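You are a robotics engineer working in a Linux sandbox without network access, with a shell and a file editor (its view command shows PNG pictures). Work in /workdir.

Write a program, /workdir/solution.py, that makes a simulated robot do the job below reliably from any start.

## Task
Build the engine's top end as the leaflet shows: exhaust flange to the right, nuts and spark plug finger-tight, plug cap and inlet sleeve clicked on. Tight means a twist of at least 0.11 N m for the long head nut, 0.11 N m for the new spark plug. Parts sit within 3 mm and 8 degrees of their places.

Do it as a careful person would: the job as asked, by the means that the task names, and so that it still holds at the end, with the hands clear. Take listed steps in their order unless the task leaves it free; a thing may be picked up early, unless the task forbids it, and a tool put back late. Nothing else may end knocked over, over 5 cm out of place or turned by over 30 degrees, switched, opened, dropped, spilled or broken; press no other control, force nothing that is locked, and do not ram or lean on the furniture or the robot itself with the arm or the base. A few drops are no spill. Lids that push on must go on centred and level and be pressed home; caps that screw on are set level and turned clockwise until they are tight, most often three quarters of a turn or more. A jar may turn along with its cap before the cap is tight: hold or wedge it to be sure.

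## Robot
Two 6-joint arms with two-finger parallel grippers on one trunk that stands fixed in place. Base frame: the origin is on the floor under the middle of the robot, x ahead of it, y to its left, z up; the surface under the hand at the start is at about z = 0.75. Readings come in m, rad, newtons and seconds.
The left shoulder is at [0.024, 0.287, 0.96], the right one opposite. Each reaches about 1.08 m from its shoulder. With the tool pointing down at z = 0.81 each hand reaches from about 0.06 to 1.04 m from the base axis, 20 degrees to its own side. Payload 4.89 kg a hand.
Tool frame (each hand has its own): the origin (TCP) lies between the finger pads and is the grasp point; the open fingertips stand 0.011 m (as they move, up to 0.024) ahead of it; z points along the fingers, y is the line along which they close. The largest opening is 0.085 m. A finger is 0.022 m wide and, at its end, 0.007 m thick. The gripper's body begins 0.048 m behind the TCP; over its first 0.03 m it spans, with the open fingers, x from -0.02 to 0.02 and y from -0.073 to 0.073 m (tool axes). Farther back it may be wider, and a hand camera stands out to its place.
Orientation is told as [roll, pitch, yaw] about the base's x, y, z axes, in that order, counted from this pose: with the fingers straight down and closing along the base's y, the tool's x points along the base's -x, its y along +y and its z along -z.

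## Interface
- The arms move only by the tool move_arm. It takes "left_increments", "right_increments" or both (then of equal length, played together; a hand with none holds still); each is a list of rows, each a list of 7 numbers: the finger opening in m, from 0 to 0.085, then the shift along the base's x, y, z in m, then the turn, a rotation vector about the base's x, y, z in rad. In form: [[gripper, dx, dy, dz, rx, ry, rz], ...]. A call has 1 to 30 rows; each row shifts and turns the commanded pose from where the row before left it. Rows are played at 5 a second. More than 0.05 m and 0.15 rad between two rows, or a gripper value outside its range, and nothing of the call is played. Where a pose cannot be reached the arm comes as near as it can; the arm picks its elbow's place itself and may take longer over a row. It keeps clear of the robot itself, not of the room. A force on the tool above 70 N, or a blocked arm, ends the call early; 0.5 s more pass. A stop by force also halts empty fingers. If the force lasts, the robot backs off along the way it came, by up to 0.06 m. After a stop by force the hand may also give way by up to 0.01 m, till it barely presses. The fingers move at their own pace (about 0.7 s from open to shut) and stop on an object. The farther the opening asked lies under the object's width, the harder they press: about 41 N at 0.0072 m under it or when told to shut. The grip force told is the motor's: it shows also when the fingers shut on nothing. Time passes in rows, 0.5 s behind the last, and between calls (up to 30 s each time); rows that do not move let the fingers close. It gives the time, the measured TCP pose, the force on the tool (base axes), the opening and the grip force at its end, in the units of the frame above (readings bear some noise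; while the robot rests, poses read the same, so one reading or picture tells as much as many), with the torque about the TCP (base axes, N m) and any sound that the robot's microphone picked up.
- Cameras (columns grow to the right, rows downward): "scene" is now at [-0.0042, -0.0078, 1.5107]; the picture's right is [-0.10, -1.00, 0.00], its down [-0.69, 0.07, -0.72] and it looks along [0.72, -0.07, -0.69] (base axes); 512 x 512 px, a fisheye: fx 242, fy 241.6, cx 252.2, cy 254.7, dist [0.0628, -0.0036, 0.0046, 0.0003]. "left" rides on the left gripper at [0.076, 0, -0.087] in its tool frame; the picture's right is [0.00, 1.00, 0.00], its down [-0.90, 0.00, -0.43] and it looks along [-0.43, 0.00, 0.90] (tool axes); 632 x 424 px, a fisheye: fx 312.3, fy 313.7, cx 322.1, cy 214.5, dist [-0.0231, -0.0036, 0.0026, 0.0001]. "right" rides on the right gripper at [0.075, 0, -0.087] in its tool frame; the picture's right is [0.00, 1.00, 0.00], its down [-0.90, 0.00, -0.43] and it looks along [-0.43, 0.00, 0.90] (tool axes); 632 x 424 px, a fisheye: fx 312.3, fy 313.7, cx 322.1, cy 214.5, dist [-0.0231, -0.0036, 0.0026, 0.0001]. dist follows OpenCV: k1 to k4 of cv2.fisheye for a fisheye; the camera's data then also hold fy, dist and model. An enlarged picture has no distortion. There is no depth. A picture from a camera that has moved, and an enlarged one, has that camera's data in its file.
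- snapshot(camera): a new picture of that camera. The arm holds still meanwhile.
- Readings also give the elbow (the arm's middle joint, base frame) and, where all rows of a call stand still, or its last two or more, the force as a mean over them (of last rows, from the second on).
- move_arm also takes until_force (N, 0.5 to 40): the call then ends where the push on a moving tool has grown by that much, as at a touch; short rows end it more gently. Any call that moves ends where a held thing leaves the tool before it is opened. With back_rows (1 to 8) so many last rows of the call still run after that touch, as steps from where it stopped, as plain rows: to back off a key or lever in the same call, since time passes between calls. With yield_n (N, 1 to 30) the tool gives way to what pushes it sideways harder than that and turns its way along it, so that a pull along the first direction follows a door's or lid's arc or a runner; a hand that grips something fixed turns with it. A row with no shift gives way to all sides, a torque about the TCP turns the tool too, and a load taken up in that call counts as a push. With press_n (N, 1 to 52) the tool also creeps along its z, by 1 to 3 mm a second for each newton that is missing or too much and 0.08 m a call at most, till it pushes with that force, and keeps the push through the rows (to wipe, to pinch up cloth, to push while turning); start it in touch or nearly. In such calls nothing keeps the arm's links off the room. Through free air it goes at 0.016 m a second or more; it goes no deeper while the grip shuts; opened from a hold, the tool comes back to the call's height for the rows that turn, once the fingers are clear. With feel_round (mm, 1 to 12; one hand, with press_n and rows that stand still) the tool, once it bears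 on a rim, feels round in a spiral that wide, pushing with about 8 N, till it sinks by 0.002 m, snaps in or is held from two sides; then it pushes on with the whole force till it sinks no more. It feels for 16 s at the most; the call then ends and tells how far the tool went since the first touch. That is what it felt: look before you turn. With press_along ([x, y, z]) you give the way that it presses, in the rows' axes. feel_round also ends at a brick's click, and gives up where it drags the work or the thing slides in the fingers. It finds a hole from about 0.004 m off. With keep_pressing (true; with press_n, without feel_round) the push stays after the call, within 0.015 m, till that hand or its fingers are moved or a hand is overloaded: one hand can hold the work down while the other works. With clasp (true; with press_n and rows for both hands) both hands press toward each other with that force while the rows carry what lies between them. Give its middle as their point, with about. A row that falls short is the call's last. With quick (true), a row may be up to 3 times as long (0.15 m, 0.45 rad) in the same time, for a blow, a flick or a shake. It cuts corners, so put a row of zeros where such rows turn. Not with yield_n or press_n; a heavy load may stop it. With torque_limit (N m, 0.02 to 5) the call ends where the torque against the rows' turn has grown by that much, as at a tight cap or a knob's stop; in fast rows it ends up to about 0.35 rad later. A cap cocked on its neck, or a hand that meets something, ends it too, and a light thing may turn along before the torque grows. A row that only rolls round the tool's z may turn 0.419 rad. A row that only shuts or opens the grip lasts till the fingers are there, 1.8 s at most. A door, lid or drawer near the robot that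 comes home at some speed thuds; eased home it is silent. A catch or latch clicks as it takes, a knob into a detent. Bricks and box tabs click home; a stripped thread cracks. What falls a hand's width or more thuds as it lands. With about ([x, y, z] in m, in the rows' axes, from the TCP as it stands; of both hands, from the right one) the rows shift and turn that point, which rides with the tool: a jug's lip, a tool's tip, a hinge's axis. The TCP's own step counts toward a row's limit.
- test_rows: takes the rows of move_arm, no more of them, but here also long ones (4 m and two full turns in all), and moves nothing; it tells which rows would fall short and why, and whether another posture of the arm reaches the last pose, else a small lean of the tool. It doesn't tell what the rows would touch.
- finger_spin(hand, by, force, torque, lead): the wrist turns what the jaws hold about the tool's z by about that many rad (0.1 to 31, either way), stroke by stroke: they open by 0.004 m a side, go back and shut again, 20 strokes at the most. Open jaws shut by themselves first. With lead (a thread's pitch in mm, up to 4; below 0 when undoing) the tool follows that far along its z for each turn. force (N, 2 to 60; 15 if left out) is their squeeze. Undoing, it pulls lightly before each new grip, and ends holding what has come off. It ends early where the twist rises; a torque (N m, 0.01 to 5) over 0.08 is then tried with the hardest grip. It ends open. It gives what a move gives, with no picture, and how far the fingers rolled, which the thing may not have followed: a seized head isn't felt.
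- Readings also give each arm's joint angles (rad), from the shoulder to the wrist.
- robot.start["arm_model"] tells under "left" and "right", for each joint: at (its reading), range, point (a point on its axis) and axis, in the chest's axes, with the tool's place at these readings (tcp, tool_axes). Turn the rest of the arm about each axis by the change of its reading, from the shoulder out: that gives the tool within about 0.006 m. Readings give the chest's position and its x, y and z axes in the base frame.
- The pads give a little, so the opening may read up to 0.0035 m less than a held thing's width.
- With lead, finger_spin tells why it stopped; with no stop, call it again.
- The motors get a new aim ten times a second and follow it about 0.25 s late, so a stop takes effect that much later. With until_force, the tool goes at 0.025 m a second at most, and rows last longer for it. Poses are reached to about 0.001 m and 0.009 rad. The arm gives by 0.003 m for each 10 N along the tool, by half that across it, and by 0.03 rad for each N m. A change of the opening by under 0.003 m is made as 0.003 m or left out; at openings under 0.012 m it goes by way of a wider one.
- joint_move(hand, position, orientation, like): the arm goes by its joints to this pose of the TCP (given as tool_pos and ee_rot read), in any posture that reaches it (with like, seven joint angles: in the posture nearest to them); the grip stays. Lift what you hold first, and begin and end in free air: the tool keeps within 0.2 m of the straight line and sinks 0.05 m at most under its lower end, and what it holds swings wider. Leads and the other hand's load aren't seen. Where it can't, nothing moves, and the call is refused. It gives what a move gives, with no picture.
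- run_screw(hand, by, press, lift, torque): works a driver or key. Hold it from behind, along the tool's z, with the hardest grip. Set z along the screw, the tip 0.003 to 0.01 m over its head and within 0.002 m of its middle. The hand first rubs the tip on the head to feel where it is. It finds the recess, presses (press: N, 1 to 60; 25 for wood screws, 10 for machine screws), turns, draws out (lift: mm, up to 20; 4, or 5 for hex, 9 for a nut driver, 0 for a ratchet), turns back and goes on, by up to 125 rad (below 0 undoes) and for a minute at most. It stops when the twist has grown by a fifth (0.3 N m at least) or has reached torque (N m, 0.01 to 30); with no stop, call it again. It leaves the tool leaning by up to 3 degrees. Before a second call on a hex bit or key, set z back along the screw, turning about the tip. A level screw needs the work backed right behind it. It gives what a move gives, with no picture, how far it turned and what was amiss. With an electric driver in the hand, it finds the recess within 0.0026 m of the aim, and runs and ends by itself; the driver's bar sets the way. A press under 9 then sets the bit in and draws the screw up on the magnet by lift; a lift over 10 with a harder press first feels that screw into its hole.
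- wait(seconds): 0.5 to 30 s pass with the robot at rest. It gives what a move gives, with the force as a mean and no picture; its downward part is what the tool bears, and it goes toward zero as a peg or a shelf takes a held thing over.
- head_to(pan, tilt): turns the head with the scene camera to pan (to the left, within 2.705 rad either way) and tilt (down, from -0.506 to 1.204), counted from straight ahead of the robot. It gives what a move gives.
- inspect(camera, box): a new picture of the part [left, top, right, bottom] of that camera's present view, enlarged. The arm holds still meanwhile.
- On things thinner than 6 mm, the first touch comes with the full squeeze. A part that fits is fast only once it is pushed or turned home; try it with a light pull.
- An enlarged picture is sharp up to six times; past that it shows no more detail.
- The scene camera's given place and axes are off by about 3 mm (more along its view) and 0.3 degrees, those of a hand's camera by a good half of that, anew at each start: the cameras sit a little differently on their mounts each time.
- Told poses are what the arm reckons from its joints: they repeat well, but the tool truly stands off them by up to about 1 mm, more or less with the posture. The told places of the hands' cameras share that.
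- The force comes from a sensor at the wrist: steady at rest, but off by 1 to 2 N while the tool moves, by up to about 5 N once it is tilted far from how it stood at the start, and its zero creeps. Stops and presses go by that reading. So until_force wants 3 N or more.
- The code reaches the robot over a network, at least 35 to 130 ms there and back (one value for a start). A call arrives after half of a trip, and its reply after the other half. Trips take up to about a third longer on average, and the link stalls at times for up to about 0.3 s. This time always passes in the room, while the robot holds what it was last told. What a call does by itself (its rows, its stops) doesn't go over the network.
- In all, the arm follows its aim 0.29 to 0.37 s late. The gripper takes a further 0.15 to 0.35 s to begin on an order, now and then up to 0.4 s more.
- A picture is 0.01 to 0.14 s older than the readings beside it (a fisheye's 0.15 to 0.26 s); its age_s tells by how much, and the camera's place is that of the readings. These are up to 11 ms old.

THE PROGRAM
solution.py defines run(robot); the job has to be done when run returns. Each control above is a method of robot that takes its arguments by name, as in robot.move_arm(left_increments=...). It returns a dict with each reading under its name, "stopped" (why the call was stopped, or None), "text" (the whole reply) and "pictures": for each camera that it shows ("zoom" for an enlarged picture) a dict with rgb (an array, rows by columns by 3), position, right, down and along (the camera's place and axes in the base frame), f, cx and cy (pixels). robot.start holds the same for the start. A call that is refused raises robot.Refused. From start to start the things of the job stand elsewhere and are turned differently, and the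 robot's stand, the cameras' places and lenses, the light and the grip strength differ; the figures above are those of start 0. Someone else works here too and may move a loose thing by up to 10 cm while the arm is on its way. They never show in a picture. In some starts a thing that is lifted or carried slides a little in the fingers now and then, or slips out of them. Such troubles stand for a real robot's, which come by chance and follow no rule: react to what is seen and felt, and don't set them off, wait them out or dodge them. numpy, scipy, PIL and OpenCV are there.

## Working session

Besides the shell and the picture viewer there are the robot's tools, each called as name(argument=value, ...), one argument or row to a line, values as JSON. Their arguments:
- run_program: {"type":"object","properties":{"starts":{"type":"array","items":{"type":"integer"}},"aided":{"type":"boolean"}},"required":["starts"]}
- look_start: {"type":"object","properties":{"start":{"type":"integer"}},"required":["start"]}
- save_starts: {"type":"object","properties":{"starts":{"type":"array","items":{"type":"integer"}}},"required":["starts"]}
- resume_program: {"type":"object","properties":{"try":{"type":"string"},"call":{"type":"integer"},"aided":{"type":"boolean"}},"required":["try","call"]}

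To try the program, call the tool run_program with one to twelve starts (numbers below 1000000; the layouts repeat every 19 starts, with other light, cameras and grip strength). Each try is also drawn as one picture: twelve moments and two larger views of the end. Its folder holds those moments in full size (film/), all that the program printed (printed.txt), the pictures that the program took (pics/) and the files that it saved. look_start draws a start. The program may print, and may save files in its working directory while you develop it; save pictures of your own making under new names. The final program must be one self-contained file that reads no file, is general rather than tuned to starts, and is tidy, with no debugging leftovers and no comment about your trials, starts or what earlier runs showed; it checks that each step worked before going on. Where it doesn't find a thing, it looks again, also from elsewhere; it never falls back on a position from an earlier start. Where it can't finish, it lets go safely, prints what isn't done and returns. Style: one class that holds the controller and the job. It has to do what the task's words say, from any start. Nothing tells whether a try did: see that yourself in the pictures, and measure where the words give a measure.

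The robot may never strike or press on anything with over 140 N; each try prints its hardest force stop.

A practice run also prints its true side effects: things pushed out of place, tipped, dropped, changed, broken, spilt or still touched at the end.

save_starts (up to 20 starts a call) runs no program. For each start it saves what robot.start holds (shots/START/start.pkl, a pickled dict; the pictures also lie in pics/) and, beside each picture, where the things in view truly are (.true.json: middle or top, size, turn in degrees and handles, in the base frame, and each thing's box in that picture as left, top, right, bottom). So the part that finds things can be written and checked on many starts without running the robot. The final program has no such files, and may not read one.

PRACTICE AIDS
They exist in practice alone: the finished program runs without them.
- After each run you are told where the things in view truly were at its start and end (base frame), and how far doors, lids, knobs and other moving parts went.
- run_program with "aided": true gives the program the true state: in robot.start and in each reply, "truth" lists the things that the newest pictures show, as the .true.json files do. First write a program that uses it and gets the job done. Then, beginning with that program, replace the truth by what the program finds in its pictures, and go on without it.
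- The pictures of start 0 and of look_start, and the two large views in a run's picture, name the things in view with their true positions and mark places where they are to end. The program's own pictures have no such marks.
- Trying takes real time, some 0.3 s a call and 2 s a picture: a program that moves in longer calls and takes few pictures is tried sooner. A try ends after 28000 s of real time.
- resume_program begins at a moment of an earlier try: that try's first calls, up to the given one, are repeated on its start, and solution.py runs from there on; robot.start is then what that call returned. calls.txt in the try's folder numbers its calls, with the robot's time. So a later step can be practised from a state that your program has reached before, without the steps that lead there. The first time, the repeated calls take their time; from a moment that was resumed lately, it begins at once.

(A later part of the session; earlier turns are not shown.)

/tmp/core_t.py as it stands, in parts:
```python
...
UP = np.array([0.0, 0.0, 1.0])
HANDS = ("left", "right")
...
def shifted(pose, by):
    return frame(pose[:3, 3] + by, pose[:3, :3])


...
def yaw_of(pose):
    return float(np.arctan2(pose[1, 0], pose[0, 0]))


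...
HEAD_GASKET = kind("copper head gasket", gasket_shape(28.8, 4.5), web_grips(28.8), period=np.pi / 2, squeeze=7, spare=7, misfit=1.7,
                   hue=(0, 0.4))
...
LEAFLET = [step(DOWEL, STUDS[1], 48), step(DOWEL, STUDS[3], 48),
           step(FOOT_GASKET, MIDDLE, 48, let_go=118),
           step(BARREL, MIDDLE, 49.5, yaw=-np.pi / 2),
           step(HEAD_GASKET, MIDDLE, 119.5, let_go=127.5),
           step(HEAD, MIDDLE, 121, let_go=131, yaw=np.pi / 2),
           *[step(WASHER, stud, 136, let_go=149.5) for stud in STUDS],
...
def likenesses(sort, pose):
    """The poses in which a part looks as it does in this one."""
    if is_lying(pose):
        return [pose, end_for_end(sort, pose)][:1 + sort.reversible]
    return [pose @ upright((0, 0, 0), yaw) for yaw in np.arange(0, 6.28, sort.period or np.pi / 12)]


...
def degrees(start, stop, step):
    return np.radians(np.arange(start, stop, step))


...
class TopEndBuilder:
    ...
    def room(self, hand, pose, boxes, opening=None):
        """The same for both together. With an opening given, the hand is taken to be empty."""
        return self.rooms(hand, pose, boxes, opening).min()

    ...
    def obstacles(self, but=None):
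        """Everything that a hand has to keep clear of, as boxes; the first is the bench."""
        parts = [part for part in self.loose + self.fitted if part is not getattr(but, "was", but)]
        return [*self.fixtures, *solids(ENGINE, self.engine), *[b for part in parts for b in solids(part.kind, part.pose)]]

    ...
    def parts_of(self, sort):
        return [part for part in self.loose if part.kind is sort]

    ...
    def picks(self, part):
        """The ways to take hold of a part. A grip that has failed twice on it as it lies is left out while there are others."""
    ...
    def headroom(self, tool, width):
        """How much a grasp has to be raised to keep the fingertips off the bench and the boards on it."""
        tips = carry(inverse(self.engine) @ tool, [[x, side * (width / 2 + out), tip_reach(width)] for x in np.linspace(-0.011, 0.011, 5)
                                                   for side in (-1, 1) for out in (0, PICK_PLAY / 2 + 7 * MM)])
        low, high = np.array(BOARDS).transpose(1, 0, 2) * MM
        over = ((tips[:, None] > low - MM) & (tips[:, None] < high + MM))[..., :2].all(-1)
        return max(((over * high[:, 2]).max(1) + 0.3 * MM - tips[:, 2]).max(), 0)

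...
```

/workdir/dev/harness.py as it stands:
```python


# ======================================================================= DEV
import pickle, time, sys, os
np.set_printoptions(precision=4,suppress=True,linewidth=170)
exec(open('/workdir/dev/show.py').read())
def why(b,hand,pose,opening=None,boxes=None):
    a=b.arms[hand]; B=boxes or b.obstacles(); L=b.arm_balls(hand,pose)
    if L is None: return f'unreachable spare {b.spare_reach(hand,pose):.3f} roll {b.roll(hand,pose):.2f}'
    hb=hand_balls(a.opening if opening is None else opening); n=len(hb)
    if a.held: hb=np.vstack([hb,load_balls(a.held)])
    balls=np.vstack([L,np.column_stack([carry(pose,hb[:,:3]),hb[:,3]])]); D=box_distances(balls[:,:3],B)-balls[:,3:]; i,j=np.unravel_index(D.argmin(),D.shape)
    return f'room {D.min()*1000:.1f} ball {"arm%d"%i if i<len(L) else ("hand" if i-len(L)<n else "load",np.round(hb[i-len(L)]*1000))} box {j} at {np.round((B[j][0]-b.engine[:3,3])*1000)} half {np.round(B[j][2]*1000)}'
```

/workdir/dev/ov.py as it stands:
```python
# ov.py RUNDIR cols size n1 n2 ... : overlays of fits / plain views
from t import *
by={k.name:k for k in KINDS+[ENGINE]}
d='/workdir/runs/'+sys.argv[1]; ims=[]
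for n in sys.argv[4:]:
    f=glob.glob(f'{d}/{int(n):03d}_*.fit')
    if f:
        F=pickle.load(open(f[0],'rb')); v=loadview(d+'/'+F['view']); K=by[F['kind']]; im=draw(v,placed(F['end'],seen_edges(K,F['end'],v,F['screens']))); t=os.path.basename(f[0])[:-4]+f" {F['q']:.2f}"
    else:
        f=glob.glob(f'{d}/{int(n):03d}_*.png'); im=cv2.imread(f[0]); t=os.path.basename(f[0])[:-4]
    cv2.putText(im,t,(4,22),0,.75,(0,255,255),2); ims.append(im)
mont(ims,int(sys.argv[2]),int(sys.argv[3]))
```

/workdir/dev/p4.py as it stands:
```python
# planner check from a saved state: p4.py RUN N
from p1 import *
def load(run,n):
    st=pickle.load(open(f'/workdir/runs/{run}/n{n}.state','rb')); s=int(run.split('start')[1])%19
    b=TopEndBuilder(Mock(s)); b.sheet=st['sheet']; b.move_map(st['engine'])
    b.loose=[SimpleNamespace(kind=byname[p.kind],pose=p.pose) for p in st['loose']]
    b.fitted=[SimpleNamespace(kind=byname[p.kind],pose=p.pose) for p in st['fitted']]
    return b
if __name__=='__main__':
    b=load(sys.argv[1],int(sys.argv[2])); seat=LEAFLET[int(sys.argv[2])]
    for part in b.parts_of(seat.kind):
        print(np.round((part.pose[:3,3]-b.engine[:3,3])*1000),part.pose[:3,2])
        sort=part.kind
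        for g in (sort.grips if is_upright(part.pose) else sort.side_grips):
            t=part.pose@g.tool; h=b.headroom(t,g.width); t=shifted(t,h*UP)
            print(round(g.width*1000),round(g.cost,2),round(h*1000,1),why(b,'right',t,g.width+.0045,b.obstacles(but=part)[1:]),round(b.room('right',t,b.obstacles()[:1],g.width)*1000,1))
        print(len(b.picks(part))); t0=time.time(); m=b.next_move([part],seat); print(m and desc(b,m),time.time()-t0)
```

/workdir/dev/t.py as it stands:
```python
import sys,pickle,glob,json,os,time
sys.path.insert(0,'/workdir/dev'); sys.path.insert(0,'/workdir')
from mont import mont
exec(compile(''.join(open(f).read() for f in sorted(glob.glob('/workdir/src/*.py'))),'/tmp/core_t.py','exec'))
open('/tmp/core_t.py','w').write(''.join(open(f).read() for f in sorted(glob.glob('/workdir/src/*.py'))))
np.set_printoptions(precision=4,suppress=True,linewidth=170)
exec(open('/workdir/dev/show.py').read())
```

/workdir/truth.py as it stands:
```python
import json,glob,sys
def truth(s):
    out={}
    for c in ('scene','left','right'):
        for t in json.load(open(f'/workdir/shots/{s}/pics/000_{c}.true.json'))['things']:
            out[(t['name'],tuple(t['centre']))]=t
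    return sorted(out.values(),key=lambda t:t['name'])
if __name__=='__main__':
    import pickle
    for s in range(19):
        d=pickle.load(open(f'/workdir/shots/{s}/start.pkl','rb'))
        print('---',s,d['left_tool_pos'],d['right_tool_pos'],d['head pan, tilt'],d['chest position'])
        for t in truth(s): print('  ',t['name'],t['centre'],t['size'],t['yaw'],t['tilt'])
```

View /tmp/m.png

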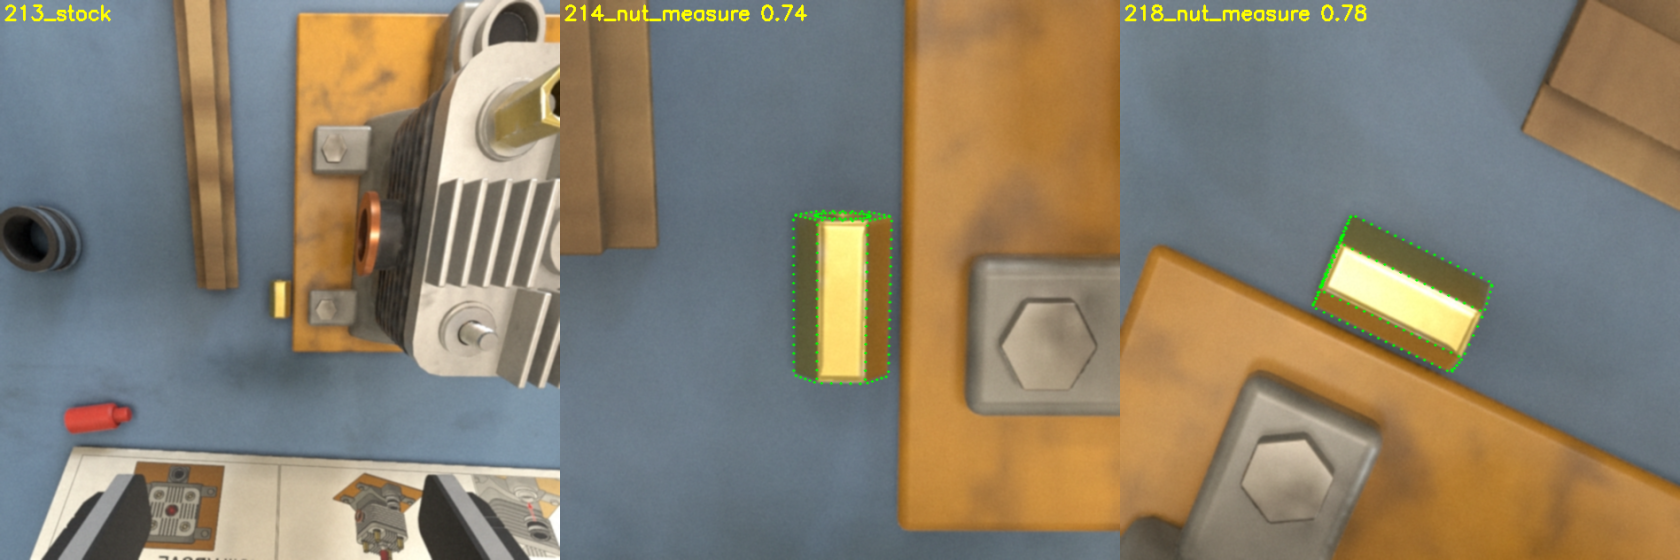

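```bash
cd /workdir/dev && cat p1.py | head -30; cat > p10.py <<'EOF'
from p4 import *
b=load('047_start77',4); seat=LEAFLET[4]
F=pickle.load(open(glob.glob(f'/workdir/runs/047_start77/101_*.fit')[0],'rb'))
part=b.parts_of(HEAD_GASKET)[0]; part.pose=F['end']
print(b.engine[:3,3],np.round((part.pose[:3,3]-b.engine[:3,3])*1000,1),np.degrees(yaw_of(part.pose)),'sheet',np.round(b.sheet[:3,3]*1000))
for hand in HANDS:
  for pose in likenesses(HEAD_GASKET,part.pose):
    for g in HEAD_GASKET.grips[-4:]:
        t=pose@g.tool; h=b.headroom(t,g.width); t=shifted(t,h*UP)
        print(hand[0],round(g.cost,2),round(h*1000,1),np.round(t[:3,2],1),why(b,hand,t,g.width+.0045,b.obstacles(but=part)[1:]),round(b.room(hand,t,b.obstacles(but=part)[:1],g.width+.0045)*1000,1))
print([(p.hand,round(p.cost,1),round(p.grip.width*1000)) for p in b.picks(part) if p.grip.width<.017])
EOF
python3 p10.py; python3 ov.py 047_start77 3 560 99 100 102
```

```text
from t import *
from mock import Mock
from truth import truth
exec(open('/workdir/dev/harness.py').read())
byname={k.name:k for k in KINDS}
def setup(s):
    b=TopEndBuilder(Mock(s)); T=truth(s)
    if os.path.exists(f'/tmp/loose{s}.pkl'):
        L=pickle.load(open(f'/tmp/loose{s}.pkl','rb')); b.sheet=L[-1][1]; b.move_map(L[-2][1]); b.loose=[SimpleNamespace(kind=byname[n],pose=p) for n,p in L[:-2]]; return b
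    g=[t for t in T if t['name']=='green foot gasket'][0]['centre']
    E=upright([round((g[0]-.805)/.05)*.05+0.7745,round((g[1]-.265)/.05)*.05-0.0693,.75])
    v=make_view(b.reading['pictures']['scene']); b.sheet=shifted(matches(plan_of(v,carry(E,[.22,0,0]),.6,.004),SHEET_LOOK,.22,4)[0][1],-E[:3,3]); b.move_map(E)
    b.loose=[SimpleNamespace(kind=byname[t['name']],pose=truth_pose(t,byname[t['name']])) for t in T]
    return b
def desc(b,m):
    t=m.start@m.grip.tool; u=m.goal@m.grip.tool
    f=lambda t:f"{np.degrees(angle_between(t[:3,2],-UP)):.0f}d r{b.roll(m.hand,t):.1f} s{b.spare_reach(m.hand,t)*1000:.0f}"
    return f"{m.hand[0]} c{m.cost:.1f} w{m.grip.width*1000:.0f}/{m.opening*1000:.0f} [{f(t)}]>[{f(u)}] {np.round((m.goal[:2,3]-b.engine[:2,3])*1000)}{' LYING' if is_lying(m.goal) else ''}"
if __name__=='__main__':
  quiet=sys.argv[1]=='q'
  for s in map(int,sys.argv[1+quiet:]):
    b=setup(s); T0=time.time()
    print('== start',s,b.engine[:2,3])
    for seat in LEAFLET:
        for k in range(4):
            ps=b.parts_of(seat.kind)
            if not ps: break
            t0=time.time(); m=b.next_move(ps,seat)
            if not m: print(f' {seat.kind.name:20s} NO PLAN !!!!',[np.round((p.pose[:3,3]-b.engine[:3,3])*1000) for p in ps]); break
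            odd=is_lying(m.goal) or m.opening-m.grip.width<.008 or m.cost>2.6-1*m.fits or time.time()-t0>8 or m.goal[2,2]<.9999 or (not m.fits and not is_lying(m.start))
[ 0.7743 -0.07    0.7503] [132.3  92.2   0.8] 83.98443417810405 sheet [180.  20.   0.]
l 0.8 0 [ 0.7 -0.1 -0.7] room -25.7 ball ('hand', array([   0.,    0., -118.,   39.])) box 53 at [ 0.  0. 82.] half [52. 52. 32.] 2.9
l 1.25 0 [ 0.6 -0.1 -0.8] room -23.7 ball ('hand', array([   0.,    0., -118.,   39.])) box 53 at [ 0.  0. 82.] half [52. 52. 32.] 2.8
l 0.8 0 [-0.7  0.1 -0.7] unreachable spare -0.226 roll 0.13 -1000.0
l 1.25 0 [-0.6  0.1 -0.8] unreachable spare -0.188 roll 0.16 -1000.0
l 0.8 0 [ 0.1  0.7 -0.7] unreachable spare -0.123 roll -1.08 -1000.0
l 1.25 0 [ 0.1  0.6 -0.8] unreachable spare -0.106 roll -1.16 -1000.0
l 0.8 0 [-0.1 -0.7 -0.7] unreachable spare -0.002 roll 1.56 -1000.0
l 1.25 0 [-0.1 -0.6 -0.8] unreachable spare -0.007 roll 1.60 -1000.0
l 0.8 0 [-0.7  0.1 -0.7] unreachable spare -0.206 roll 0.09 -1000.0
l 1.25 0 [-0.6  0.1 -0.8] unreachable spare -0.167 roll 0.10 -1000.0
l 0.8 0 [ 0.7 -0.1 -0.7] unreachable spare 0.143 roll -3.01 -1000.0
l 1.25 0 [ 0.6 -0.1 -0.8] unreachable spare 0.127 roll -3.00 -1000.0
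l 0.8 0 [-0.1 -0.7 -0.7] room -40.4 ball arm4 box 8 at [208. 980. 375.] half [ 242.  520. 1125.] 2.9
l 1.25 0 [-0.1 -0.6 -0.8] room -14.7 ball arm4 box 8 at [208. 980. 375.] half [ 242.  520. 1125.] 2.8
l 0.8 0 [ 0.1  0.7 -0.7] unreachable spare -0.059 roll -1.04 -1000.0
l 1.25 0 [ 0.1  0.6 -0.8] unreachable spare -0.041 roll -1.13 -1000.0
r 0.8 0 [ 0.7 -0.1 -0.7] room -37.5 ball arm3 box 53 at [ 0.  0. 82.] half [52. 52. 32.] 2.9
r 1.25 0 [ 0.6 -0.1 -0.8] room -23.7 ball arm3 box 20 at [-33. -32.  77.] half [ 4.  4. 76.] 2.8
r 0.8 0 [-0.7  0.1 -0.7] unreachable spare -0.199 roll -0.24 -1000.0
r 1.25 0 [-0.6  0.1 -0.8] unreachable spare -0.163 roll -0.29 -1000.0
r 0.8 0 [ 0.1  0.7 -0.7] room -14.9 ball ('hand', array([  5.,  64., -71.,  11.])) box 9 at [256.  14. 131.] half [152. 212.   5.] 2.9
r 1.25 0 [ 0.1  0.6 -0.8] room -14.2 ball ('hand', array([ -5.,  64., -71.,  11.])) box 9 at [256.  14. 131.] half [152. 212.   5.] 2.8
r 0.8 0 [-0.1 -0.7 -0.7] unreachable spare -0.183 roll 0.81 -1000.0
r 1.25 0 [-0.1 -0.6 -0.8] unreachable spare -0.158 roll 0.90 -1000.0
r 0.8 0 [-0.7  0.1 -0.7] unreachable spare -0.234 roll -0.29 -1000.0
r 1.25 0 [-0.6  0.1 -0.8] unreachable spare -0.198 roll -0.34 -1000.0
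r 0.8 0 [ 0.7 -0.1 -0.7] room -63.2 ball arm3 box 54 at [ 0.  0. 85.] half [45. 45. 35.] 2.9
r 1.25 0 [ 0.6 -0.1 -0.8] room -54.5 ball arm3 box 20 at [-33. -32.  77.] half [ 4.  4. 76.] 2.8
r 0.8 0 [-0.1 -0.7 -0.7] unreachable spare -0.129 roll 0.77 -1000.0
r 1.25 0 [-0.1 -0.6 -0.8] unreachable spare -0.102 roll 0.86 -1000.0
r 0.8 0 [ 0.1  0.7 -0.7] room -23.7 ball ('hand', array([ -5., -64., -71.,  11.])) box 53 at [ 0.  0. 82.] half [52. 52. 32.] 2.9
r 1.25 0 [ 0.1  0.6 -0.8] room -12.4 ball ('hand', array([ -5., -64., -71.,  11.])) box 53 at [ 0.  0. 82.] half [52. 52. 32.] 2.8
[]
```

View /tmp/m.png

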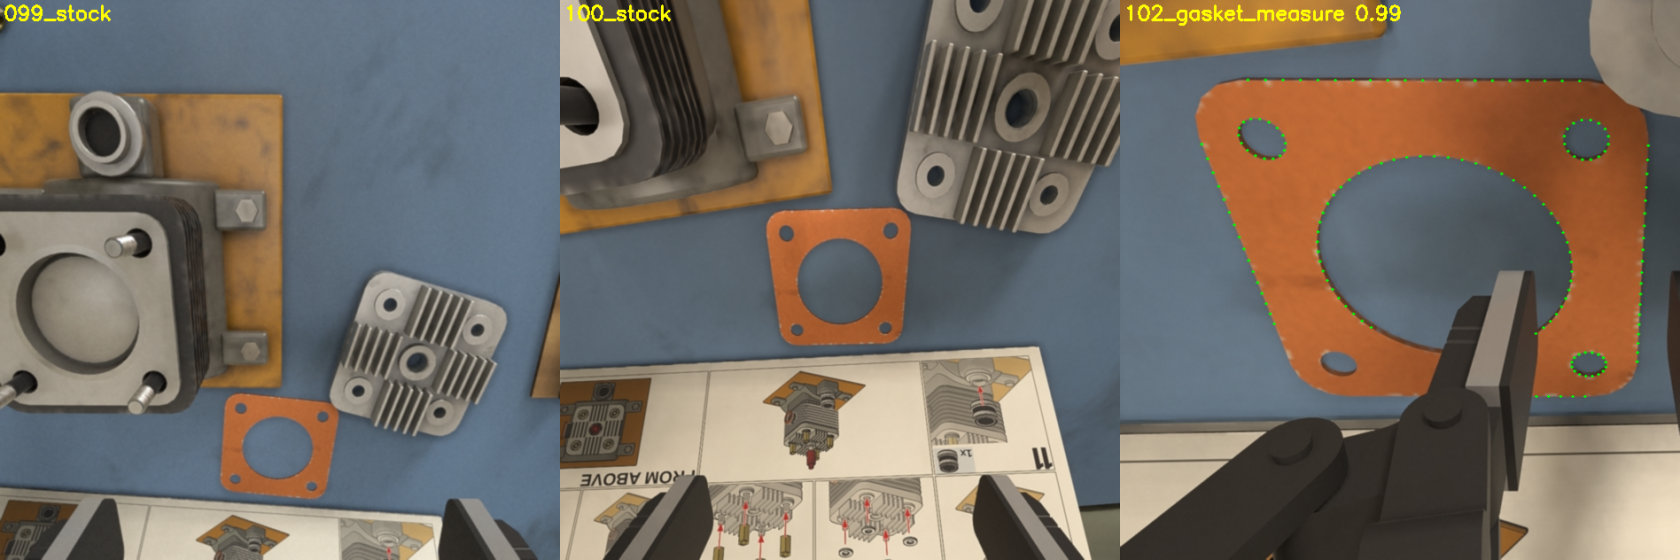

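```bash
cd /workdir; cat build.sh; wc -l src/*.py; ls dev
```

```text
#!/bin/bash
# build.sh            -> final solution.py
# build.sh dev/x.py   -> solution.py = sources + dev harness + xbase + x.py
cd /workdir
cat src/*.py > /tmp/core.py
if [ -n "$1" ]; then cat /tmp/core.py dev/harness.py dev/xbase.py "$1" > solution.py; else cp /tmp/core.py solution.py; fi
python3 -m py_compile solution.py && wc -l solution.py
    48 src/0_head.py
   238 src/a_geo.py
    85 src/b_space.py
   376 src/c1_kinds.py
   190 src/c2_find.py
   309 src/d_control.py
    86 src/e1_station.py
    74 src/e2_survey.py
   111 src/f_plan.py
   194 src/g_handle.py
   285 src/h_fit.py
  1996 total
__pycache__
c1.py
c2.py
c3.py
c4.py
d1.py
d2.py
d3.py
d4.py
d5.py
d7.py
d8.py
d9.py
e1.py
e2.py
e3.py
e4.py
e5.py
e6.py
ed.py
expo.py
f1.py
f2.py
f3.py
f4.py
f5.py
f6.py
full.py
g1.py
harness.py
m2.py
m3.py
m4.py
m5.py
m_engine.py
m_parts.py
meas.py
mock.py
mont.py
ov.py
p1.py
p10.py
p2.py
p3.py
p4.py
p5.py
p6.py
p7.py
p8.py
p9.py
q.py
rep.sh
res.py
runmock.py
s53.py
s53b.py
s53c.py
s53d.py
short.py
show.py
state.txt
t.py
x1.py
x2.py
x3.py
x4.py
x5.py
x6.py
x7.py
x_flat.py
x_hold.py
x_sleeve.py
x_station.py
x_wash.py
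xbase.py
xlib.py
```

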